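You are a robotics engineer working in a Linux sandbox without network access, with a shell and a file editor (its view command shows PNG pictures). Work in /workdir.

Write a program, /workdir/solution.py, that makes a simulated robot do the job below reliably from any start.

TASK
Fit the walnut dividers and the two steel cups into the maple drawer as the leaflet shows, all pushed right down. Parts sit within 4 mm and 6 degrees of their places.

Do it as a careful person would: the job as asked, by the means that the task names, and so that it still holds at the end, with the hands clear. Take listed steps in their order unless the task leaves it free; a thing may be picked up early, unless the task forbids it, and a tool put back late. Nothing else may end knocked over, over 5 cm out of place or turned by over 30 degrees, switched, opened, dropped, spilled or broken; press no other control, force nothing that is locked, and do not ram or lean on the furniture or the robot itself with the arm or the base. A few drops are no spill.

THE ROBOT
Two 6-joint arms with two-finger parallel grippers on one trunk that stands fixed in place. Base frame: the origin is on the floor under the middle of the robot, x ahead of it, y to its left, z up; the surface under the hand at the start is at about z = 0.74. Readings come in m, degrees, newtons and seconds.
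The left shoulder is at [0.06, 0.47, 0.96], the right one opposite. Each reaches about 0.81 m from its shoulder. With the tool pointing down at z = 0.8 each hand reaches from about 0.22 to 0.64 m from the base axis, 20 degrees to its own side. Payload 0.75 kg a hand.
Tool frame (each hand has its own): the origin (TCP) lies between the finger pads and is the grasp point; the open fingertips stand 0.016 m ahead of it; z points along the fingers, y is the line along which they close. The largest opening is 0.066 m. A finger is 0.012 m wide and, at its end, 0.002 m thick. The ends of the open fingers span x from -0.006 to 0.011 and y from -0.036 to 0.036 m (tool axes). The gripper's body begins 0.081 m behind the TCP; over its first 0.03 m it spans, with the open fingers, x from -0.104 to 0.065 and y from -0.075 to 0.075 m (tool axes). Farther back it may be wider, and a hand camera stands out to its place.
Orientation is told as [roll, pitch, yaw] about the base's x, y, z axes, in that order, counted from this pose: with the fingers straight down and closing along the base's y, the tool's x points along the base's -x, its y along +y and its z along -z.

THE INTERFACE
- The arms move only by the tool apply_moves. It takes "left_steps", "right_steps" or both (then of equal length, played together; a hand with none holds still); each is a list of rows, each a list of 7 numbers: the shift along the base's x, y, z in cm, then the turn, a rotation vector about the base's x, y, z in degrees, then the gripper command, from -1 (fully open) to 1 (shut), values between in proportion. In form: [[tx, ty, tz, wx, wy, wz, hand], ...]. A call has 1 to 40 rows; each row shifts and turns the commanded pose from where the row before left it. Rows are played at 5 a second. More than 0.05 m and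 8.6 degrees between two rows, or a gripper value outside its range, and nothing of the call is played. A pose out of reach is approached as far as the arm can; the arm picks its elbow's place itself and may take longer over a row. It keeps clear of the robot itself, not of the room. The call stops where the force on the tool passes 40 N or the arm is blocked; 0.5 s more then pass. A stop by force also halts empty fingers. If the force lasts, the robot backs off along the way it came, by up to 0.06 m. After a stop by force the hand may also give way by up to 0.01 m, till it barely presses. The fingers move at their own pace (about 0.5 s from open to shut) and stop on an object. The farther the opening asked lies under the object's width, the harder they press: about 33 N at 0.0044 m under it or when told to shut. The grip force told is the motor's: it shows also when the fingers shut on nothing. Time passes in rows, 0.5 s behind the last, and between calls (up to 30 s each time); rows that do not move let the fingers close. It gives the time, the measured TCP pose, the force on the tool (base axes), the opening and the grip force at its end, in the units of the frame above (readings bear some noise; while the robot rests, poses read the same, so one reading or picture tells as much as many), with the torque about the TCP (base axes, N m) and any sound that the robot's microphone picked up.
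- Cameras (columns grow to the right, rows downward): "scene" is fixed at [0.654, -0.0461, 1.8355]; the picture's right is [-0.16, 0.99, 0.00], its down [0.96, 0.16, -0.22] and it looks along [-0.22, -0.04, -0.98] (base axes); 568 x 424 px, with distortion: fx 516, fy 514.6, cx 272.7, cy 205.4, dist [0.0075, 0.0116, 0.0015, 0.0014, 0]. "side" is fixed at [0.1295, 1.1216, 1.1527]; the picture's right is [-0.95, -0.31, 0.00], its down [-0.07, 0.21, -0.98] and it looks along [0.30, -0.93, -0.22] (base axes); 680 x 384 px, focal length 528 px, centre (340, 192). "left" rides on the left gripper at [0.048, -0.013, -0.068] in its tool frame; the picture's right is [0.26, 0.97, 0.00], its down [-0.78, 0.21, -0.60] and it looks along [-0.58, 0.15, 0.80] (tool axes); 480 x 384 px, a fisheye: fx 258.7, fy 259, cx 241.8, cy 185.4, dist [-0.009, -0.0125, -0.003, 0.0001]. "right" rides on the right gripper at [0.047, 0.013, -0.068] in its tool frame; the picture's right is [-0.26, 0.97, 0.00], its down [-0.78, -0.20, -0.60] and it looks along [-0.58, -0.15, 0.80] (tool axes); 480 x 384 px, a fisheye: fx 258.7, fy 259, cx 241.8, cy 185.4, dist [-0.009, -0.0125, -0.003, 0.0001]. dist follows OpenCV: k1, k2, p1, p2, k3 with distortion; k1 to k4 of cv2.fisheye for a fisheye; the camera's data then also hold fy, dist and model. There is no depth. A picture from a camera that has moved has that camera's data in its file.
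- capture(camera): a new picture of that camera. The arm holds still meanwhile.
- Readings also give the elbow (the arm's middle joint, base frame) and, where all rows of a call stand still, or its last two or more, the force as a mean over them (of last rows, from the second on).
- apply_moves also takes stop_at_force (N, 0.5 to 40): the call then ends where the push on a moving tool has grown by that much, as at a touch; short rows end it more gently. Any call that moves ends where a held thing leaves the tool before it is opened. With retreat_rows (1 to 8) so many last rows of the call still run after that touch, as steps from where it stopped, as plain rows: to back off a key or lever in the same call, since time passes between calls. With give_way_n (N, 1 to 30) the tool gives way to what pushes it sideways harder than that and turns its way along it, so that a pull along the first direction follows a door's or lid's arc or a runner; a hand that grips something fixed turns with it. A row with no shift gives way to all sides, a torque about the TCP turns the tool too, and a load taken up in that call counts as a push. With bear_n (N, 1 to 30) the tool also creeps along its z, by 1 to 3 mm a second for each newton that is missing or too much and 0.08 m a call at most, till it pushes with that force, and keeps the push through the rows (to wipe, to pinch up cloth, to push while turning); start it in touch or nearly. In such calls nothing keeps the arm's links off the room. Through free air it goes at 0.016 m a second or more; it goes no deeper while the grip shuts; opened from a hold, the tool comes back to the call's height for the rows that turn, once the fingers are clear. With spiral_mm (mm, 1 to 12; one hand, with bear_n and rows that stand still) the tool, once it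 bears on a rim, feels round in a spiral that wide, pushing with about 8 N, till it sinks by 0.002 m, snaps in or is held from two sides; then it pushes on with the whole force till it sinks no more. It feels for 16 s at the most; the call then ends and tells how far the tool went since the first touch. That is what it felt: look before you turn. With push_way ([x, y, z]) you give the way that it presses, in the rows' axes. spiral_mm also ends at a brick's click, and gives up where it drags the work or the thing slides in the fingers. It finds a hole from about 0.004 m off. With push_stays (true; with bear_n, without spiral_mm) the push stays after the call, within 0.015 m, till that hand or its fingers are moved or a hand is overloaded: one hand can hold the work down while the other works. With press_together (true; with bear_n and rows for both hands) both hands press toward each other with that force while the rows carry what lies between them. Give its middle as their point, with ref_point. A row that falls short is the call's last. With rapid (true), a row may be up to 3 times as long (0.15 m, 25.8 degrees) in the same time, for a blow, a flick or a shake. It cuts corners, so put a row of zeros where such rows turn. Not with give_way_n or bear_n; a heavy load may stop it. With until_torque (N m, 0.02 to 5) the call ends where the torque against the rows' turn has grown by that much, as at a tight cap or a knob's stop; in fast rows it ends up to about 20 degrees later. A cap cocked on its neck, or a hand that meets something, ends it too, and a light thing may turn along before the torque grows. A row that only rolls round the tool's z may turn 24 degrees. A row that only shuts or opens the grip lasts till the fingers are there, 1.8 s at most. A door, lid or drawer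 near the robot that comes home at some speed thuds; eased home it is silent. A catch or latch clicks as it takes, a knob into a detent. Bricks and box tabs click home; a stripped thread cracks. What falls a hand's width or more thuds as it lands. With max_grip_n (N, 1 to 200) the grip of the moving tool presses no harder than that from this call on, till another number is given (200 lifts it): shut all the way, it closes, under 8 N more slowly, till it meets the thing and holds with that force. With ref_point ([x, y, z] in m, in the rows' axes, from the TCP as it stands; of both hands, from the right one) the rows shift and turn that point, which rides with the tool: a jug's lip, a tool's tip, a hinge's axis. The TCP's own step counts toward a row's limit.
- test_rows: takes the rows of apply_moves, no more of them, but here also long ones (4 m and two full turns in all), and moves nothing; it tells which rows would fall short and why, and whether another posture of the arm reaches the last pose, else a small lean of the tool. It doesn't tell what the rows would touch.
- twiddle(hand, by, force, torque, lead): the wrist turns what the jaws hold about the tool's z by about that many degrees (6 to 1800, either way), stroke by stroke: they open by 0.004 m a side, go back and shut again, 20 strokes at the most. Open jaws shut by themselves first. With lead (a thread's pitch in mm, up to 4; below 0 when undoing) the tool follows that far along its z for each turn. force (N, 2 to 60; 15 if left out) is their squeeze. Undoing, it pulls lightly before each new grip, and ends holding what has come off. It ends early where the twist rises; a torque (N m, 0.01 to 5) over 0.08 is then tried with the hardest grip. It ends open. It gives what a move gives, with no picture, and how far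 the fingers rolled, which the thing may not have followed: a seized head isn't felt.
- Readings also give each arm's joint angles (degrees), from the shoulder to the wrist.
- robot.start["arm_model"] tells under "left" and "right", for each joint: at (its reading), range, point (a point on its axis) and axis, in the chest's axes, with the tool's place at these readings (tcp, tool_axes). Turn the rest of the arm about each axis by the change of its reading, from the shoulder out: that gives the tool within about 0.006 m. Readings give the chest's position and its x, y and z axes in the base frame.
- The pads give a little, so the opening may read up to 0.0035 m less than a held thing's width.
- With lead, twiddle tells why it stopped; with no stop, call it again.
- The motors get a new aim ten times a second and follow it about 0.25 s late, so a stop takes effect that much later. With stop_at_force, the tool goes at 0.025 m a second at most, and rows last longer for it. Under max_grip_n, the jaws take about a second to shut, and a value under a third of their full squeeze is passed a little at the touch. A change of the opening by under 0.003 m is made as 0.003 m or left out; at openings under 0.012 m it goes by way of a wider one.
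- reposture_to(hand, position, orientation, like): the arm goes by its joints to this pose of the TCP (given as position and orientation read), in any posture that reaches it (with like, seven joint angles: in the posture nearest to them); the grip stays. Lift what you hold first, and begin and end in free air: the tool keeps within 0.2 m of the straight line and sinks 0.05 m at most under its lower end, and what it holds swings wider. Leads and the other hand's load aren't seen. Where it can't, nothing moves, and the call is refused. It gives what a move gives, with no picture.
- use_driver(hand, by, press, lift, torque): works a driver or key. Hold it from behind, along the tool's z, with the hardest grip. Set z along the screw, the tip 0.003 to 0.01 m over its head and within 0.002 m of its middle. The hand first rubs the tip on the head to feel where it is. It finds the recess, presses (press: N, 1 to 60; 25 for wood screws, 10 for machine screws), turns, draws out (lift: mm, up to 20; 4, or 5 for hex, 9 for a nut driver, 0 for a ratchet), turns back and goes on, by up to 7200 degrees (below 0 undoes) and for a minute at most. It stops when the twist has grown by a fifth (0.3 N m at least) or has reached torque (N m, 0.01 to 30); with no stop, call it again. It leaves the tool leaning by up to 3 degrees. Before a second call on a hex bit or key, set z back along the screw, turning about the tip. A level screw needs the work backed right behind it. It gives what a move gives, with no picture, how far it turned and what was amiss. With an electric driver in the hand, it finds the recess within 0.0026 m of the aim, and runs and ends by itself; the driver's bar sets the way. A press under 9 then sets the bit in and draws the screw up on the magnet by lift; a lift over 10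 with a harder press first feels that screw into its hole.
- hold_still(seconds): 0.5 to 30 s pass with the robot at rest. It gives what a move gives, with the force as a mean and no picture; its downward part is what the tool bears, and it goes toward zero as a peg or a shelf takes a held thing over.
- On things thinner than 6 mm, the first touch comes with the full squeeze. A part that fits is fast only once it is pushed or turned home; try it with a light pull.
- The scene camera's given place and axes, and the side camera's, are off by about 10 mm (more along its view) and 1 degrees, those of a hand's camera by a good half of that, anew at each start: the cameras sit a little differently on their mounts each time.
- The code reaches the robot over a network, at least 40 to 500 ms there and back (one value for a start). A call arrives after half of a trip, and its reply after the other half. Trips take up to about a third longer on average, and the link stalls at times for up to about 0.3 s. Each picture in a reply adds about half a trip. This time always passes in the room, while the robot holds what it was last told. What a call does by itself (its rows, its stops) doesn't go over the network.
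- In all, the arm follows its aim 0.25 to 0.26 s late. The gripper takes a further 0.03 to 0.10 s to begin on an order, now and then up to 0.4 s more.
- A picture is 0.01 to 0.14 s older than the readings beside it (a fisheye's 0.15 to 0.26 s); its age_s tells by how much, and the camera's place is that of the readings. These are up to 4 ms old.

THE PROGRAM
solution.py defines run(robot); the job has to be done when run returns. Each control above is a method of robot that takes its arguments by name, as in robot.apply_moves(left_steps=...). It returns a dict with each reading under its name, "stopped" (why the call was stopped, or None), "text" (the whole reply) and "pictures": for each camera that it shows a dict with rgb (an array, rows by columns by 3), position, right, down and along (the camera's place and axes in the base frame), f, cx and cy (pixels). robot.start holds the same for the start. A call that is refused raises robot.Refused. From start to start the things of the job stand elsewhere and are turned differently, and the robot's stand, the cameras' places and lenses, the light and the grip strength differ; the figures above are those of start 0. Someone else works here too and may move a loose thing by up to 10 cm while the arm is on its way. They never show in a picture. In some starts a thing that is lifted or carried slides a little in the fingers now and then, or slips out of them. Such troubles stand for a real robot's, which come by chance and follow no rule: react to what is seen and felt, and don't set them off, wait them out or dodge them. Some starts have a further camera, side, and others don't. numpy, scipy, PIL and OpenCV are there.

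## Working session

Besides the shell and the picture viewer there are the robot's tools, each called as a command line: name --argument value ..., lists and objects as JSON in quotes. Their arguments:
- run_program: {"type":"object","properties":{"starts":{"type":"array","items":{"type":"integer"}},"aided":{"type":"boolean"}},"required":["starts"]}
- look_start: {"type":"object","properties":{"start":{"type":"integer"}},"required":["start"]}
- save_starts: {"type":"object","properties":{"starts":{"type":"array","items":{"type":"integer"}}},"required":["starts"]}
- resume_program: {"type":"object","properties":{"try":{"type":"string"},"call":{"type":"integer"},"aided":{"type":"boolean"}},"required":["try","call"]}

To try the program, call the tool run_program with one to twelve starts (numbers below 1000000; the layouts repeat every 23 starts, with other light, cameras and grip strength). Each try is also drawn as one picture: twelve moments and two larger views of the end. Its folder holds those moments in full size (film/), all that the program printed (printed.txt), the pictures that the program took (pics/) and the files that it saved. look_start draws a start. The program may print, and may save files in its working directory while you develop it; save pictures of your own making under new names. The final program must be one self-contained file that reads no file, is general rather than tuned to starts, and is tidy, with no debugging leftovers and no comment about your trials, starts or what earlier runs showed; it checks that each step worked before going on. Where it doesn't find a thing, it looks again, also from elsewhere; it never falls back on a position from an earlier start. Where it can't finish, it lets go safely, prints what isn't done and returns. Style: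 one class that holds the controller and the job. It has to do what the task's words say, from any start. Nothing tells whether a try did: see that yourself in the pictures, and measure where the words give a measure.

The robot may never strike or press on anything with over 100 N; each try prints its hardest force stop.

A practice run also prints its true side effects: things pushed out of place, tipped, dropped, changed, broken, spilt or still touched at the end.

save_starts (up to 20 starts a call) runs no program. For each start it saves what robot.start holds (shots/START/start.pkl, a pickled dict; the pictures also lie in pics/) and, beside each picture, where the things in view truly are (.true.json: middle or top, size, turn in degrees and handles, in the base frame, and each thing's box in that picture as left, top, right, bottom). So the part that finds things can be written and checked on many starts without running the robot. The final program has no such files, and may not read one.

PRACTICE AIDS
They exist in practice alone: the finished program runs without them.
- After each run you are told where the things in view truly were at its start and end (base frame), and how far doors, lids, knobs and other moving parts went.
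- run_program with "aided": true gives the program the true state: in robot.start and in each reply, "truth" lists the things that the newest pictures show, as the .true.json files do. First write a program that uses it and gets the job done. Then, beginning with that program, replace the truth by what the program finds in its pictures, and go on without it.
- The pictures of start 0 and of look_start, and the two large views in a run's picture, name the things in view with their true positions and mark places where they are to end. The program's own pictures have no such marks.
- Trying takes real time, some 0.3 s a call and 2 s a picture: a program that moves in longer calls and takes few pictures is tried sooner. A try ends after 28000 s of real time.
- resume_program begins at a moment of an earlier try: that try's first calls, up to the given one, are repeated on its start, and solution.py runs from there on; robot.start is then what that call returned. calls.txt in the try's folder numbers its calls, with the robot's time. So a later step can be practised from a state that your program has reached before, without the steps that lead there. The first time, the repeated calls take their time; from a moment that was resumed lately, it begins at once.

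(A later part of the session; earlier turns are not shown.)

```bash
cd /workdir; for s in 29; do echo == $s; grep -v "fit#" runs/011_start$s/log.txt | cut -c1-150 | sed 's/  */ /g'; done; grep -v "fit#" runs/011_start23/log.txt | head -32| cut -c1-150 | sed 's/  */ /g'
```

```text
== 29
locate drawer scene True [0.5099999904632568, 0.4099999964237213, 0.3199999928474426, 0.27000001072883606] [418.1 65.1 740. ] 94
locate long rest scene True [0.5199999809265137, 0.44999998807907104, 0.33000001311302185, 0.3199999928474426] [ 444.4 -277.2 740. ] 6
locate short rest scene True [0.49000000953674316, 0.36000001430511475] [391.3 357.3 740. ] -33
locate leaflet scene True [0.07999999821186066, 0.05000000074505806, 0.05000000074505806, 0.03999999910593033] [693. 90. 740.] 0
locate cup scene True [0.18000000715255737, 0.12999999523162842] [555.9 302.9 776. ] 1
locate cup scene True [0.12999999523162842] [615. 389.6 776. ] 65
[21 68s] PLAN long pick cost 1.4 right at=10,0 w=12 lean=-22 cam=-1 lift 0 [ 0. 18.8]
[31 86s] PLAN long held cost 0.5 right at=10,0 w=12 lean=-22 cam=-1 lift 0 [ 0. 18.8]
[39 108s] hover long [ 0.9 1.7 76.8] [ 0.9 0.2 78.7] F [0.8 0.8 0.2] inhand [ 0.8 0.2 -1.1 -0.3 -0.2 -0.1]
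[42 111s] hover long [ 0.2 1.9 69.4] [ 0.2 0.8 70.5] F [ 0.6 0.6 -0.9] inhand [ 0.8 0.3 -1.1 -0.4 -0.2 -0.2]
[45 119s] wiggle0 long [-1.1 -0.9 57.4] [-1.1 -0.6 57. ] F [ 4.2 5.1 -2.5] inhand [ 1. -0. -1.2 0.3 0.2 0.1]
[48 122s] down long [ 0.5 -0.2 32.2] [ 0.5 -0.6 35.2] F [0.8 0.1 0.6] inhand [ 0.9 -0. -1.1 0.3 0. 0.1]
[51 125s] down long [ 0.1 -0.4 10.8] [ 0.1 0.3 12.6] F [0. 0.6 0.2] inhand [ 0.8 0.2 -0.9 -0.3 -0.1 -0.2]
[54 128s] down long [-1. -0.2 -0.3] [-1. 0.1 -0.6] F [-3.8 -4.5 5.8] inhand [ 0.7 0.2 -0.8 -0.2 -0.1 -0.2]
[58 132s] seated long [-0.8 -0.2 -0.7] [-0.8 -0.9 -0.2] F [ 0.4 1.4 -1.9] inhand 
[58 132s] PLAN long pick cost 3.9 right at=-20,0 w=12 lean=30 cam=-1 lift 0 [ 0. -49.4]
[68 150s] PLAN long held cost 1.8 right at=-21,0 w=12 lean=29 cam=-1 lift 0 [ 0. -49.4]
[74 162s] hover long [-0.4 1.2 81.8] [-0.5 -0.5 77.7] F [ 5.9 5.8 -1.5] inhand [-1.6 -0.1 -1.5 0.5 -0.2 0.1]
[77 164s] hover long [ 1.6 0.9 70.5] [ 1.6 1.5 69.3] F [0.2 0.5 0.3] inhand [-1.6 -0.1 -1.6 0.7 -0.1 0. ]
[80 172s] wiggle0 long [-0.2 0.5 56.5] [-0.2 0.3 53.8] F [-2. -3.3 -0.1] inhand [-1.3 -0.1 -1.4 0.8 0.1 0. ]
[83 175s] down long [-0.6 0.3 31.3] [-0.6 0.6 30.7] F [0.2 0.9 0.7] inhand [-1.1 -0.1 -1.6 0.9 0.2 0. ]
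[86 178s] down long [-1.3 0.8 5.9] [-1.3 0.8 5.5] F [-1.2 -1.1 0.9] inhand [-0.9 -0.1 -1.3 1. 0.2 0. ]
[89 181s] down long [-0. 0.4 -0. ] [-0. 0.4 -0.5] F [-7. -7.4 8.3] inhand [-0.8 -0.1 -1.2 1. 0.5 0.1]
[93 185s] seated long [0.1 0.6 0.1] [ 0.1 0.3 -0.7] F [ 1.1 0.6 -2.5] inhand 
[93 185s] PLAN cross pick cost 0.4 right at=-20,0 w=7 lean=-15 cam=-1 lift 0 [-91.6 0. ]
[103 202s] PLAN cross held cost 0.1 right at=-19,0 w=7 lean=-15 cam=-1 lift 0 [-91.6 0. ]
[111 225s] hover cross [ 2.6 0.5 76.8] [ 2.6 0. 78.1] F [-0.2 0.7 0.3] inhand [ 1. 0.3 -1.6 0.1 -0. 0.1]
[114 227s] hover cross [ 2.8 -0.1 56.3] [ 1. 1.4 85.1] F [1. 0.1 0.9] inhand [ 3.9 -0.3 -3.2 -0.2 -6.9 -0.5]
[117 235s] wiggle0 cross [ 0.3 -0.9 46.6] [ 0.3 3. 45.8] F [-1.2 -2.2 -0.4] inhand [ 1.6 -0.4 1.4 -1. -5.4 -1.4]
[120 238s] down cross [-1.5 -2. 34.6] [-1.8 4.4 44.9] F [0.7 0.7 1.1] inhand [ 4.1 0. 1.8 -1.3 -8. -2.4]
[123 246s] wiggle1 cross [-2.7 -2.2 35. ] [-2.8 3.8 36.9] F [4. 3.8 3.8] inhand [ 3.8 0.1 1.9 -1.5 -7.8 -2.8]
[126 249s] down cross [ 2.6 -3.2 11.4] [ 1.5 4.5 32.4] F [2.2 1.9 2.5] inhand [ 1.4 0.2 -0.7 -1.6 -13.4 -3.4]
[129 252s] down cross [ 6. -1.8 8.2] [ 4.7 6.1 31.4] F [ 1.6 2.8 -2. ] inhand [ -0.8 1.2 -4.6 -3.2 -19. -4.6]
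[132 260s] wiggle1 cross [ 1. -3.4 13.4] [-0.1 5.7 34. ] F [0.4 0.2 2.2] inhand [ 2.9 0.7 -5. -3.2 -23.1 -5.1]
[135 268s] wiggle2 cross [ 1.2 -3.1 12.5] [ 0.1 5. 33.6] F [-3.3 -4.8 2.6] inhand [ 4.2 0.6 -6.2 -3.1 -27.2 -5.2]
[138 271s] hover cross [ 1.6 0.1 27.3] [ 1.5 4.3 28.6] F [ 10.4 15.1 -12.5] inhand [ 0.5 0.4 -7.2 -2.5 -24.5 -2.8]
 STOPPED 139 stopped in row 4 (right hand): the arm was blocked; the commanded pose is now the measured one
[139 274s] SETBACK Setback('the right arm was stopped: stopped in row 4 (right hand): the arm was blocked; the commanded pose is now the measured one'
[143 284s] PLAN cross held cost 12.3 right at=-16,1 w=7 lean=-43 cam=-1 left at=-80,0 w=7 lean=15 cam=+1 lift 10 [91.6 0. ]
[158 324s] PLAN cross held cost 2.4 left at=-79,-0 w=7 lean=15 cam=+1 lift 10 [91.6 0. ]
[167 345s] hover cross [ 0.1 0.5 77.9] [ 0.1 0.1 78. ] F [ 1. -1.3 -0.9] inhand [-13. 0.3 1.2 -0.5 -6.9 0.2]
[170 347s] hover cross [-0.3 0.1 68.6] [-0.3 -0.2 68. ] F [ 6.8 -4.4 -0.7] inhand [-13.3 0.3 3.6 -0.6 -6.9 0.1]
[173 355s] wiggle0 cross [-0.5 -2.2 60.8] [-0.6 -1.6 64.2] F [-0.3 0.2 -0.5] inhand [-12.9 0.4 3.8 -0.7 -5.5 0. ]
[176 363s] wiggle1 cross [ 0.2 -0.9 53.3] [ 0.1 -1.3 58.9] F [ 5.3 -3.4 0.6] inhand [-12.5 0.4 3.3 -0.7 -4.7 0.1]
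[179 366s] down cross [ 0.3 -0.8 43.6] [ 0.3 -0.4 43.7] F [ 5.9 -4.5 0.5] inhand [-12.7 0.4 3.3 -0.7 -4.8 0.1]
[182 369s] down cross [ 1.5 -0.4 20.9] [ 1.5 -0.1 24.5] F [-1.3 0.8 0.1] inhand [-12.2 0.4 2.8 -0.8 -3.9 0. ]
[185 377s] wiggle1 cross [ 1.4 -0.3 15.5] [ 1.4 -0.3 13.9] F [ 6.3 -4.7 0.3] inhand [-11.5 0.5 3.6 -1.1 -5.1 0. ]
[188 379s] down cross [1.6 0.1 7.3] [ 1.6 -0.5 7.7] F [-4.4 2.2 0.4] inhand [-11.1 0.5 3.5 -1.3 -5. 0. ]
[192 383s] seated cross [ 0. -0.4 -0.3] [ 0. -0.8 0.2] F [-0.1 -0.4 -1.2] inhand 
[192 383s] PLAN cross pick cost 0.3 right at=-20,0 w=7 lean=-7 cam=-1 lift 0 [-91.6 0. ]
[203 400s] PLAN cross held cost 0.2 right at=-19,0 w=7 lean=-8 cam=-1 lift 0 [-91.6 0. ]
[213 430s] hover cross [ 3. 3.2 63.7] [ 1.1 5.4 93.2] F [ 4.6 4.8 -1.3] inhand [ 1.5 -0.8 1.3 -0.6 -3.8 -0.8]
[216 433s] hover cross [ 1.6 4.6 61.2] [ 1. 4.8 77.9] F [ 3.2 5. -0.6] inhand [ 2.4 -0.3 1.4 -1.8 -6.1 -1.5]
 REFUSED right cross
[219 441s] wiggle0 cross [ 0.4 4.6 66.1] [-0.1 1.1 50.9] F [ 0.2 -1. 2.7] inhand [ 0.4 0.2 -1.6 -1.7 -0. -0.5]
[222 449s] wiggle1 cross [ 2.8 -1.1 40.6] [ 1.5 3.9 64.4] F [ 3.9 4.1 -0.6] inhand [ 1.8 -0. 1.6 -2.1 -5.7 -2.1]
[225 457s] wiggle2 cross [ 1.2 1. 49.9] [ 1. 3.4 57.1] F [ 0. -1. -1.7] inhand [ 1.3 -0.1 2.2 -2.1 -5.1 -2.2]
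[228 460s] down cross [-1.9 -0.4 46.2] [-2.1 4. 54.2] F [ 1.6 2.3 -0.2] inhand [ 2.9 0.1 1.8 -2. -6.2 -2.7]
[231 462s] down cross [ 0. -0.5 47.1] [-0. 2.6 42.6] F [ 4.2 4.4 -0.3] inhand [ 1.3 -0.2 2.9 -1.9 -3.9 -2.3]
[234 466s] down cross [-0.4 -1.1 20.3] [-0.6 3.4 29.1] F [2.7 1.5 1.7] inhand [ 2.4 0. 2.3 -1.9 -4.9 -2.5]
[237 468s] down cross [ 1.5 -1.4 18. ] [ 1.3 3.7 25.7] F [ 5.3 6.2 -0.1] inhand [-0.1 0.2 1.1 -1.8 -5.7 -2.7]
[240 476s] wiggle1 cross [ 2.5 -0.7 9.4] [ 2.2 3.8 20.5] F [0.7 0.1 2. ] inhand [-0.1 0.3 1.5 -2.2 -5.9 -2.9]
[243 479s] down cross [ 1.5 -1.7 -2.3] [1.1 4.3 8.5] F [1.4 1.8 0.7] inhand [ 0.7 0.6 1. -2.6 -7.6 -3.3]
[246 482s] down cross [ 1.3 -0.9 -7.4] [0.8 4.6 7. ] F [2.6 2.7 0.3] inhand [ 1.2 0.8 -0.1 -2.6 -10. -3.5]
[249 490s] wiggle1 cross [ 1.2 -0.5 -9.2] [0.6 4.6 6.9] F [1.6 2.2 2.6] inhand [ 1.9 0.9 -0.6 -2.6 -11.7 -3.7]
[252 498s] wiggle2 cross [ 1.8 -0.8 -14. ] [0.7 5.4 8.3] F [1.9 2.5 2.6] inhand [ 2.4 1.1 -1.8 -2.8 -15.1 -4.1]
[255 502s] hover cross [ 4.1 6.1 69.2] [ 2.9 -0.2 91.5] F [ 2.2 4.2 -1.7] inhand [ 2.7 0.7 -3.4 -2.6 -19.1 -3.5]
[258 504s] hover cross [-2.9 6.1 78.2] [-4.3 -4.5 55.7] F [ 3.1 3.2 -0.4] inhand [ 1.7 -0.4 0.1 -2.2 -12.2 -1.6]
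[261 512s] wiggle0 cross [15.6 1. 39.3] [11.1 1.8 84.5] F [-0.7 -0.5 3.6] inhand [ -4.3 0.1 -8.8 -2.4 -24.2 -2.5]
[264 521s] wiggle1 cross [-6.2 4.5 67.2] [-6.4 -0.3 75.2] F [ 0.9 -0.9 0. ] inhand [ 1.3 -0.2 -4.1 -2.8 -24.4 -2.4]
[267 524s] down cross [-1.4 0.8 58.6] [-1.5 -1.8 64.3] F [ 3. 3.2 -1.9] inhand [ 1.9 -0.3 -4.5 -2.2 -25.3 -2.4]
[270 532s] wiggle1 cross [-1.8 2.7 49.4] [-2.1 -1.1 59.8] F [-1.6 -2.9 -0.1] inhand [ 2.5 -0.4 -4.8 -1.9 -26.2 -2.3]
[273 535s] down cross [-1.2 5.3 58.9] [-1.6 -2.7 46.2] F [ 2.7 2.6 -0.1] inhand [ 0.3 -0. -7.9 -2.1 -22.8 -1.7]
[276 543s] wiggle1 cross [-2.1 0.2 43.7] [-2.4 0.9 55.6] F [-0.6 -0.8 5.1] inhand [ 2.6 -0.2 -5.1 -2. -26.5 -2.6]
[279 545s] down cross [-3.8 7.5 53.9] [-4.4 -2. 40.1] F [ 2.2 3.9 -0.5] inhand [ 1.8 0. -6.6 -2.1 -22.5 -1.9]
[282 554s] wiggle1 cross [-5.1 -1.2 42. ] [-5.2 3.4 38.8] F [ 1. -0.8 1.3] inhand [ 4.6 -0.2 -1.2 -2. -22. -3.1]
[285 557s] down cross [-4.3 -1.7 19.1] [-4.7 4. 30.4] F [2.8 1.4 2.3] inhand [ 5.9 0.1 -2.3 -1.6 -24.9 -3.8]
[288 560s] down cross [-0.6 -1.4 22.6] [-0.8 3.8 28.7] F [ 6.4 3.4 -4.1] inhand [ 2.1 0.5 -5.3 -1.9 -26.3 -4.6]
[291 568s] wiggle1 cross [-0.3 -0.5 21.2] [-0.4 2.1 25.2] F [-1.9 -4.8 2.7] inhand [ 2.8 0.6 -7.4 -1.4 -25.9 -4.4]
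[294 576s] wiggle2 cross [ 0.9 -1.3 4.7] [ 0.2 4. 20.8] F [0.5 0.1 2.6] inhand [ 2.2 0.6 -5.2 -1.6 -28.5 -5.1]
[297 579s] down cross [6.6 0.7 1.8] [6.5 4.3 7.5] F [-1.7 -3.5 18.4] inhand [ -3.2 1.9 -10.1 -3.6 -28.5 -5.7]
[300 581s] down cross [3. 0.9 5. ] [3. 4.3 5.3] F [-8.4 -7.2 10.6] inhand [ -0.6 2.3 -8.7 -5.5 -27.6 -6.7]
[303 584s] down cross [ 5.3 -0.5 -0.6] [ 4.9 6. 11.9] F [-0.9 6.2 9.3] inhand [ -0.2 2.7 -10.1 -6.5 -30.4 -8.1]
[306 592s] wiggle1 cross [4.1 0.3 2.3] [4. 5.5 6.5] F [-0.5 6.5 14.3] inhand [ -1.1 2.8 -8.5 -7.3 -29.4 -8. ]
[306 592s] SETBACK Setback('the notched cross divider did not go in')
[310 603s] PLAN cross held cost 18.3 right at=-16,2 w=7 lean=-45 cam=-1 lift 18 [-91.6 0. ]
[317 616s] hover cross [ 2.1 -0.4 83.1] [ 2. -3.3 78. ] F [-0.3 0.4 0.4] inhand [ 1. 1.6 -9.8 -5. -27. -3.1]
 REFUSED right cross
[320 619s] hover cross [-3.4 2.3 81.2] [-4.6 -3. 58.6] F [-2.2 -4. -0.4] inhand [ 2.7 1.3 -9.2 -4.7 -21.2 -2.4]
[323 627s] wiggle0 cross [11.2 -3.9 42.3] [ 8.8 2.2 75. ] F [-1.1 1. 4.6] inhand [ -4.6 0.8 -11.7 -4.2 -31.2 -3.5]
[326 629s] down cross [-9.7 2.4 61. ] [-9.8 -0.1 55.6] F [ 1.6 3.8 -1.5] inhand [ 0.6 0.4 -6.1 -4. -29.8 -3.2]
[329 632s] down cross [-3.9 2.8 52.1] [-3.9 -1.9 50.4] F [-0.1 -0.3 7.4] inhand [ 2.3 0.5 -8.8 -3.4 -29.7 -2.6]
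[332 635s] down cross [-5. -0.4 46.1] [-5.2 -0.6 53.9] F [-3. -4.7 9.8] inhand [ 3.3 0. -7. -2.7 -32.5 -2.8]
[335 643s] wiggle1 cross [-2.6 4.3 53.1] [-2.8 -1.4 43.7] F [-1.1 -4. 3.3] inhand [ 2.9 0. -8.6 -2.5 -29.3 -2. ]
[338 651s] wiggle2 cross [-6.1 -0.1 51.1] [-6.9 0.6 31.5] F [-2.8 -4.2 3. ] inhand [ 2. -0.3 -4.6 -2.4 -25.9 -2.3]
[341 654s] hover cross [-0.2 -0.8 79.3] [-0.2 -0.2 81.6] F [ 0.3 1.1 -2.8] inhand [ 2.4 -0.1 -5.3 -2.5 -26.3 -2.4]
[344 657s] hover cross [-0.7 -0.1 68.3] [-0.7 0.1 72.1] F [0.4 0.9 0.5] inhand [ 2.6 -0.1 -5.6 -2.5 -27.1 -2.5]
[347 665s] wiggle0 cross [-1.5 1.1 50.6] [-1.6 1.2 58.2] F [-0.7 -3.2 0.8] inhand [ 2.9 -0.3 -4.9 -2.1 -28.3 -2.5]
[350 668s] down cross [-3.7 3.4 47.7] [-3.7 0.6 45. ] F [ 0.8 -0.1 2.9] inhand [ 2.8 -0.3 -5. -2.1 -27.8 -2.4]
[353 676s] wiggle1 cross [-5. 5.3 54.8] [-6.2 -1.6 32.6] F [-1.1 -4.3 5.2] inhand [ 2.5 -0.3 -6.1 -2.3 -23.4 -1.3]
[356 684s] wiggle2 cross [-4.7 -1.6 42.7] [-4.9 2.9 32.9] F [2.9 1.5 0.6] inhand [ 4.9 -0.5 -1. -2.2 -21.9 -2.2]
[359 687s] down cross [-0.1 -0.5 30.3] [-0.2 1.4 26. ] F [1.7 0.1 2.5] inhand [ 5. 0.3 -9.3 -1.8 -21.5 -1.7]
[362 690s] down cross [ 3.1 -3.4 -1.7] [ 0.7 4.3 30.1] F [-3. -2.9 1.5] inhand [ 4.5 -0.3 -6.1 -2.1 -29.8 -2.9]
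[365 698s] wiggle1 cross [ 0.9 -2. 11.2] [ 0.5 3.8 24.7] F [-6.2 -7.5 3.9] inhand [ 3.1 0. -5.4 -2.5 -32. -3.8]
[368 706s] wiggle2 cross [ 3.9 -1.8 4.9] [ 2.5 4.4 29.2] F [-1.3 -2.7 1. ] inhand [ 4.4 0.5 -10.2 -2.6 -36.9 -4.5]
[368 706s] SETBACK Setback('the notched cross divider did not go in')
[372 717s] PLAN cross held cost 25.3 right at=-9,1 w=7 lean=-46 cam=-1 lift 24 [-91.6 0. ]
[379 730s] hover cross [ 1.6 0.5 78.1] [ 1.6 -1. 78.3] F [-0.5 -2.5 0.1] inhand [ 2.1 0.5 -8.7 -3.2 -34.6 -3.2]
[382 732s] hover cross [ 0.1 1.6 67.6] [ 0. 0.7 69.7] F [0.5 0.7 0. ] inhand [ 2.3 0.3 -8.5 -2.8 -35. -3.1]
[385 740s] wiggle0 cross [ 0.2 3.8 62.5] [-0. -1. 53.5] F [-0.5 -3.2 0.2] inhand [ 2.2 0.6 -11.7 -2.5 -31.9 -1.9]
[388 743s] down cross [-1. -1.7 47.4] [-1.3 2.6 59.2] F [-3.4 -4.7 3.4] inhand [ 3.4 0.1 -8.5 -2.5 -35. -2.8]
[391 746s] down cross [-1.7 -2.6 47.2] [-2.1 2.4 59.7] F [-4.6 -5.2 11.7] inhand [ 4.8 0.4 -9.7 -2.4 -38.7 -3.8]
[394 754s] wiggle1 cross [-2.9 4.2 48.4] [-2.9 -1.4 51.9] F [ 0.2 -3.7 2.4] inhand [ 4.4 -0.1 -9.1 -2.1 -38.8 -2.8]
[397 762s] wiggle2 cross [-7.8 3.3 50. ] [-8.7 -1.2 30.2] F [-0.8 -3.7 4.4] inhand [ 3.1 -0.6 -5.5 -2. -33.1 -2.4]
[400 765s] hover cross [ 0.7 -0.3 81.6] [ 0.7 0.7 80.4] F [-0.3 0.3 -2.7] inhand [ 3.7 -0.4 -7. -1.7 -32.8 -2.2]
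[403 767s] hover cross [-0.2 0.2 72. ] [-0.2 0.6 70.1] F [-0.8 -1.5 0.2] inhand [ 3.9 -0.5 -6.9 -1.6 -32.3 -2.1]
[406 776s] wiggle0 cross [-2.8 3.5 56.1] [-2.8 1.5 55.9] F [ 0.1 -2.2 0.9] inhand [ 3.6 -0.5 -6.9 -1.6 -32.7 -2. ]
[409 778s] down cross [-4.8 2.7 47.8] [-4.8 1.1 42.6] F [-0.4 -0.3 4. ] inhand [ 3.2 -0.4 -5.8 -2.3 -32. -2.5]
[412 786s] wiggle1 cross [-5.7 7.5 55.7] [-7.3 -1.6 29.7] F [-1.3 -3.1 3.7] inhand [ 3.1 -0.3 -8.2 -2.5 -27. -1.3]
[415 795s] wiggle2 cross [-1.9 -2.3 41.2] [-2. 3.6 36. ] F [-1.5 -2.9 0.7] inhand [ 3.1 -0.5 -4.3 -2.3 -26.8 -2.4]
[418 798s] down cross [ 4.7 -3.6 14.6] [ 3.1 4.6 39.9] F [ 0.7 -0.2 3.1] inhand [ 3.6 -0.2 -9.9 -2.1 -33.7 -3.2]
[421 806s] wiggle1 cross [-1.7 -2.6 22. ] [-1.9 3.7 30.5] F [-1.4 -3. 2.4] inhand [ 3.7 -0.2 -6. -2.4 -34.8 -4. ]
[424 808s] down cross [-1.1 -2.6 19.1] [-1.5 4.7 32.1] F [4.4 2.6 3.8] inhand [ 6.3 0.5 -8.6 -2.2 -38.4 -4.5]
[427 817s] wiggle1 cross [ 0.8 -0.1 34.8] [ 0.5 2.5 23.7] F [ 1. -1.9 3.2] inhand [ 6.3 1.2 -15. -1.6 -35.1 -3.7]
[430 825s] wiggle2 cross [ 3.2 -2.7 6.5] [ 1.7 5.3 31.4] F [-5.7 -8. 7. ] inhand [ 4.8 0.7 -9.6 -2.1 -42. -5.2]
[433 827s] down cross [ 0.6 -0.8 37.3] [ 0.3 4.2 28.5] F [ -7.9 -14.8 27.4] inhand [ 4.1 1.2 -12.6 -2.2 -39.5 -4.4]
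[436 835s] wiggle1 cross [-0.9 -2.2 26.7] [-1. 4.5 29.8] F [ -5.5 -10.1 10. ] inhand [ 5.1 0.9 -9.4 -2.1 -41.1 -5.6]
[439 838s] down cross [ 1.6 -0.7 33.1] [ 1.6 4.8 29.7] F [ -4.8 -10.9 21.9] inhand [ 4.1 1.6 -12.8 -2.3 -40.3 -5.4]
[442 846s] wiggle1 cross [-0.1 -1.7 26.7] [-0.3 5.5 31. ] F [ -8.9 -13.3 15.2] inhand [ 4.7 1.3 -9.7 -2.9 -41.9 -6.3]
[445 849s] down cross [ 1. -0.7 34.5] [ 0.9 4.6 29.2] F [ -8.6 -14.1 25.3] inhand [ 4.6 1.7 -12.5 -2.8 -40.2 -5.7]
[448 857s] wiggle1 cross [-1. -2.5 24.7] [-1.3 5.7 32.6] F [-10.8 -17.4 20.1] inhand [ 5.9 1.2 -8.6 -2.8 -43. -6.8]
[451 865s] wiggle2 cross [ 1.9 -0.9 32.5] [ 1.8 4.3 31.2] F [ -8.1 -14.5 18.9] inhand [ 5.2 1.6 -12.7 -2.6 -41.6 -6.3]
[451 865s] SETBACK Setback('the notched cross divider did not go in')
[455 876s] PLAN cross held cost 37.9 right at=-10,1 w=7 lean=-50 cam=-1 left at=-50,0 w=7 lean=22 cam=+1
 REFUSED left cross
[460 898s] SETBACK Setback('the notched cross divider is not where it should be')
[463 906s] PLAN cross held cost 40.0 right at=-10,0 w=7 lean=-53 cam=-1 left at=-50,0 w=7 lean=22 cam=+1
[471 927s] SETBACK Setback('the left hand missed the notched cross divider')
[476 938s] PLAN cross held cost 39.3 right at=-11,0 w=7 lean=-52 cam=-1 left at=-50,0 w=7 lean=22 cam=+1
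[485 960s] SETBACK Setback('the left hand missed the notched cross divider')
locate drawer scene True [0.4399999976158142, 0.33000001311302185, 0.30000001192092896, 0.2800000011920929] [464.3 -89.2 740. ] -88
locate long rest scene True [0.3799999952316284, 0.3100000023841858, 0.25, 0.23000000417232513] [ 536. -407.4 739.9] -2
locate short rest scene True [0.75, 0.5899999737739563] [457.2 250.7 740. ] 1
locate leaflet scene True [0.1599999964237213, 0.11999999731779099, 0.10000000149011612, 0.10000000149011612] [762. -69. 740.] -4
locate cup scene True [0.1599999964237213, 0.09000000357627869] [643.9 296.2 776. ] 20
locate cup scene True [0.09000000357627869] [616.2 201.5 776. ] 72
[21 70s] PLAN long pick cost 0.1 right at=0,0 w=12 lean=0 cam=-1 lift 0 [ 0. -49.4]
[31 86s] PLAN long held cost 0.0 right at=-1,-0 w=12 lean=-0 cam=-1 lift 0 [ 0. -49.4]
[39 108s] hover long [ 1.5 0.2 78.5] [ 1.5 -0.2 78.7] F [ 0.3 0.8 -0.7] inhand [-1.3 0.1 -1.1 -0.2 -0.3 -0.1]
[42 110s] hover long [ 1. -0. 69.2] [ 1. -0.7 69.7] F [-0.1 -0.4 -0.1] inhand [-1.3 0.1 -1.1 -0.2 -0.4 -0.1]
[45 118s] wiggle0 long [ 0.9 0.6 55.7] [ 0.9 1.1 57. ] F [ 3.1 3.2 -2.3] inhand [-1.4 0.2 -1. -0.4 -0.4 -0.1]
[48 120s] down long [-0.3 0.5 34.8] [-0.3 1.6 35.8] F [ 0.1 -0.2 0. ] inhand [-1.4 0.2 -1. -0.6 -0.5 -0.2]
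[51 123s] down long [ 0.2 0.6 14.3] [ 0.2 -0.1 14.5] F [ 1.7 -0.1 0.3] inhand [-1.3 -0. -1. -0.6 -0.4 0. ]
[54 126s] down long [ 0.3 0.7 -0.5] [ 0.3 -0.2 -0.6] F [-1. -2. 9.2] inhand [-1.4 -0.1 -1.1 -0.5 -0.3 0. ]
[58 130s] seated long [ 0. -1.1 -0.2] [ 0. -0.2 -1.2] F [-0.3 0.5 -1.1] inhand 
[58 130s] PLAN long pick cost 0.3 right at=0,0 w=12 lean=15 cam=-1 lift 0 [ 0. 18.8]
[68 146s] PLAN long held cost 0.1 right at=-1,0 w=12 lean=14 cam=-1 lift 0 [ 0. 18.8]
[74 155s] hover long [-2. 1.2 78. ] [-2. -0.9 79. ] F [-0.5 1.7 0.6] inhand [-1.2 -0. -1.4 0. -0.3 0.1]
[77 157s] hover long [-1.8 1.6 66.2] [-1.8 -1. 64.4] F [-2.9 -2.5 -0.7] inhand [-0.9 0. 1.2 0.1 -0.1 0.1]
[80 165s] wiggle0 long [ 1.1 -0.8 57.3] [ 1.1 -0.6 57.4] F [-2.4 -2.3 -0.4] inhand [-0.7 0. 1.2 0.2 -0.3 0.1]
[83 168s] down long [ 0.8 -0.3 36.5] [ 0.8 -0. 36.1] F [ 0.7 -0.5 -0.4] inhand [-0.5 0. 0.8 0.4 -0.2 0.1]
[86 170s] down long [ 0.3 0.2 13.5] [ 0.3 0.1 14.4] F [-0.2 0.4 0.6] inhand [-0.6 0.1 1.1 0.5 -0.5 0.2]
[89 173s] down long [ 0.2 0.5 -0.1] [ 0.2 -0. -0.4] F [-4.5 -3.3 5.8] inhand [-0.6 0.1 1.1 0.5 -0.4 0.2]
[93 177s] seated long [ 0.6 0.3 -0.4] [ 0.6 0.1 -0.3] F [ 0.9 0.5 -1.6] inhand 
[93 177s] PLAN cross pick cost 0.1 right at=-20,0 w=7 lean=0 cam=-1 lift 0 [91.6 0. ]
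[103 191s] PLAN cross held cost 0.0 right at=-19,0 w=7 lean=-1 cam=-1 lift 0 [91.6 0. ]
[110 208s] hover cross [-2. 1.7 78.6] [-2. -0.6 77.7] F [-0.3 0.7 0.8] inhand [ 1.3 -0.3 -2.6 0.4 -0.1 0.5]
[113 209s] hover cross [-0.2 1.4 68.6] [-0.2 0.2 69.5] F [ 0.6 -0.2 1. ] inhand [ 1.6 -0.4 -2.5 0.5 -0.2 0.6]
[116 217s] wiggle0 cross [ 2. 1.2 59.8] [ 2. -1.1 62.7] F [ 1.7 1.6 -1.1] inhand [ 1.8 -0.4 -2.1 0.5 -0.1 0.6]
[119 219s] down cross [ 1.8 1.1 60.5] [ 1.8 -1.7 61.6] F [-1.7 -2.3 3.1] inhand [ 1.7 -0.4 -2.2 0.5 0.1 0.7]
[122 227s] wiggle1 cross [ 3.2 -1.5 58.4] [ 3.2 -1.9 61. ] F [-7.4 -4.9 9.6] inhand [ 0.9 -0.5 -0.9 0.6 0.3 0.7]
[125 235s] wiggle2 cross [ 2.4 -1.3 57. ] [ 2.3 -3.3 63. ] F [-6.3 -4.3 9.9] inhand [ 1.9 -0.5 -2.9 0.9 0.2 0.9]
```

```bash
cd /workdir; cat ov2.py; awk '/^\[103 /,/^\[123 /' runs/011_start29/log.txt | cut -c1-150 | sed 's/  */ /g'
```

```text
"""ov2.py RUN:fit[b|r|a] ... : overlays from several runs"""
from ov import *
import solution; solution.VERBOSE = False; solution.LOG[0] = open('/dev/null', 'w')
ims = []; cache = {}; scale = float(os.environ.get('S', 1.3))
for arg in sys.argv[1:]:
    r, i = arg.split(':'); flags = i.lstrip('0123456789'); i = int(i[:len(i) - len(flags)])
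    run = 'runs/' + r.replace('_', '_start'); snaps = cache.setdefault(run, None) or pickle.load(open(run + '/snaps.pkl', 'rb'))[0]; cache[run] = snaps
    j, shot, bodies, f = restore(run, snaps, i)
    if 'b' not in flags and 'r' not in flags: (j.confirm(shot, bodies[0] if len(bodies) == 1 or bodies[0].kind == 'drawer' else bodies[0].parent) if 'c' in flags else j.fit(shot, bodies))
    im = draw(j, shot, [j.drawer] + j.parts if 'a' in flags else bodies, scale, 'r' not in flags)
    cv2.putText(im, f'{arg} {os.path.basename(f)}', (5, 15), 0, .5, (255, 255, 0)); ims.append(im)
sheet(ims, int(os.environ.get('C', 3)), 'tmp/ov.png')
[103 202s] PLAN cross held cost 0.1 right at=-19,0 w=7 lean=-15 cam=-1 lift 0 [-91.6 0. ]
 fit#105 left drawer+long 0.93 [-2.1 -2.2 -1.3 -0.4 0.3 -0.7]
 fit#106 right drawer+long 0.96 [ 0.8 -1.9 1.1 -0.1 0.1 -0.1]
 fit#107 left cross 0.85 [ 0.2 -0.4 2. -0. -0.4 -0. ]
 fit#108 right cross 0.72 [ 0. -0.1 -0. 0.1 0.1 -0.1]
 fit#109 right cross 0.70 [-0.4 -0. -0.4 0. 0.7 0. ]
 fit#110 right cross 0.85 [ 2.5 0.9 -1.8 -0.9 4.7 0.7]
 fit#111 left drawer+long 0.91 [ 0.3 0.1 -0.1 -0. -0. 0. ]
 fit#112 right drawer+long 0.97 [-0.3 0.1 0.3 0. -0.1 0. ]
 fit#113 left cross 0.84 [-0. -0.2 -0.2 -0.1 0. 0.1]
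 fit#114 right cross 0.71 [ 0. 0. 0. 0. 0. -0.]
 fit#115 right cross 0.68 [ 0.4 0.1 0.7 -0.1 1.4 -0. ]
 fit#116 right cross 0.80 [ 1.4 0.3 1.4 -0. 3.3 0.2]
[111 225s] hover cross [ 2.6 0.5 76.8] [ 2.6 0. 78.1] F [-0.2 0.7 0.3] inhand [ 1. 0.3 -1.6 0.1 -0. 0.1]
 fit#117 left drawer+long 0.92 [-0.1 -0.1 -0. -0. 0. -0. ]
 fit#118 right drawer+long 0.97 [ 0.1 0. -0.2 -0. 0. -0. ]
 fit#119 left cross 0.85 [-0.1 -0.2 -0.5 -0.2 -0.2 0.1]
 fit#120 right cross 0.61 [ 0. 0. 0. 0. 0. -0.]
 fit#121 right cross 0.60 [ 0.9 0.1 0.8 -0.1 1.2 -0. ]
 fit#122 right cross 0.72 [ 2.4 0.9 2.8 -0.6 7. 0.3]
[114 227s] hover cross [ 2.8 -0.1 56.3] [ 1. 1.4 85.1] F [1. 0.1 0.9] inhand [ 3.9 -0.3 -3.2 -0.2 -6.9 -0.5]
 fit#123 left drawer+long 0.91 [-0.1 -0.1 0.1 -0. 0. -0. ]
 fit#124 right drawer+long 0.90 [ 0.2 -0.1 0.4 0. -0.1 -0. ]
 fit#125 left cross 0.83 [-1.2 -0.7 -1.5 -0.1 -6.5 -0.5]
 fit#126 right cross 0.53 [-0.2 0.1 0. -0.2 -0.1 0.2]
 fit#127 right cross 0.59 [-0.3 0. 0.4 0.1 -1.5 0.2]
 fit#128 right cross 0.89 [ 0.7 0.7 -3.5 -0.9 4.9 1.1]
[117 235s] wiggle0 cross [ 0.3 -0.9 46.6] [ 0.3 3. 45.8] F [-1.2 -2.2 -0.4] inhand [ 1.6 -0.4 1.4 -1. -5.4 -1.4]
 fit#129 left drawer+long 0.85 [-0.1 -0. 0. -0. 0. -0. ]
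 fit#130 right drawer+long 0.91 [-0.3 -0.1 -0.3 -0. -0. 0. ]
 fit#131 left cross 0.89 [-1.9 -1.2 2.1 0.1 -5.1 -0.4]
 fit#132 right cross 0.53 [-0. 0.1 0. 0. -0. 0. ]
 fit#133 right cross 0.57 [ 0.9 0.1 0.6 -0. 1.1 0.2]
 fit#134 right cross 0.89 [ 4.4 0.9 -1.7 -0.9 7.7 1.3]
[120 238s] down cross [-1.5 -2. 34.6] [-1.8 4.4 44.9] F [0.7 0.7 1.1] inhand [ 4.1 0. 1.8 -1.3 -8. -2.4]
 fit#135 left drawer+long 0.87 [ 0.2 -0. -0.1 -0. -0. 0. ]
 fit#136 right drawer+long 0.92 [-0.1 0.2 0.1 0. 0. -0.1]
 fit#137 left cross 0.89 [-4.5 -0.9 1.9 0.7 -6.7 -1.2]
 fit#138 right cross 0.58 [-0.1 0.1 0. -0.1 -0.1 0.2]
 fit#139 right cross 0.61 [1. 0.1 0.6 0.1 0.2 0.3]
 fit#140 right cross 0.91 [ 4.2 0.8 -2.2 -1. 6.5 1.6]
[123 246s] wiggle1 cross [-2.7 -2.2 35. ] [-2.8 3.8 36.9] F [4. 3.8 3.8] inhand [ 3.8 0.1 1.9 -1.5 -7.8 -2.8]
```

```bash
cd /workdir; S=1.3 C=3 python ov2.py 011_29:107 011_29:108b 011_29:110 011_29:119 011_29:120b 011_29:122
```

```text
(no output)
```

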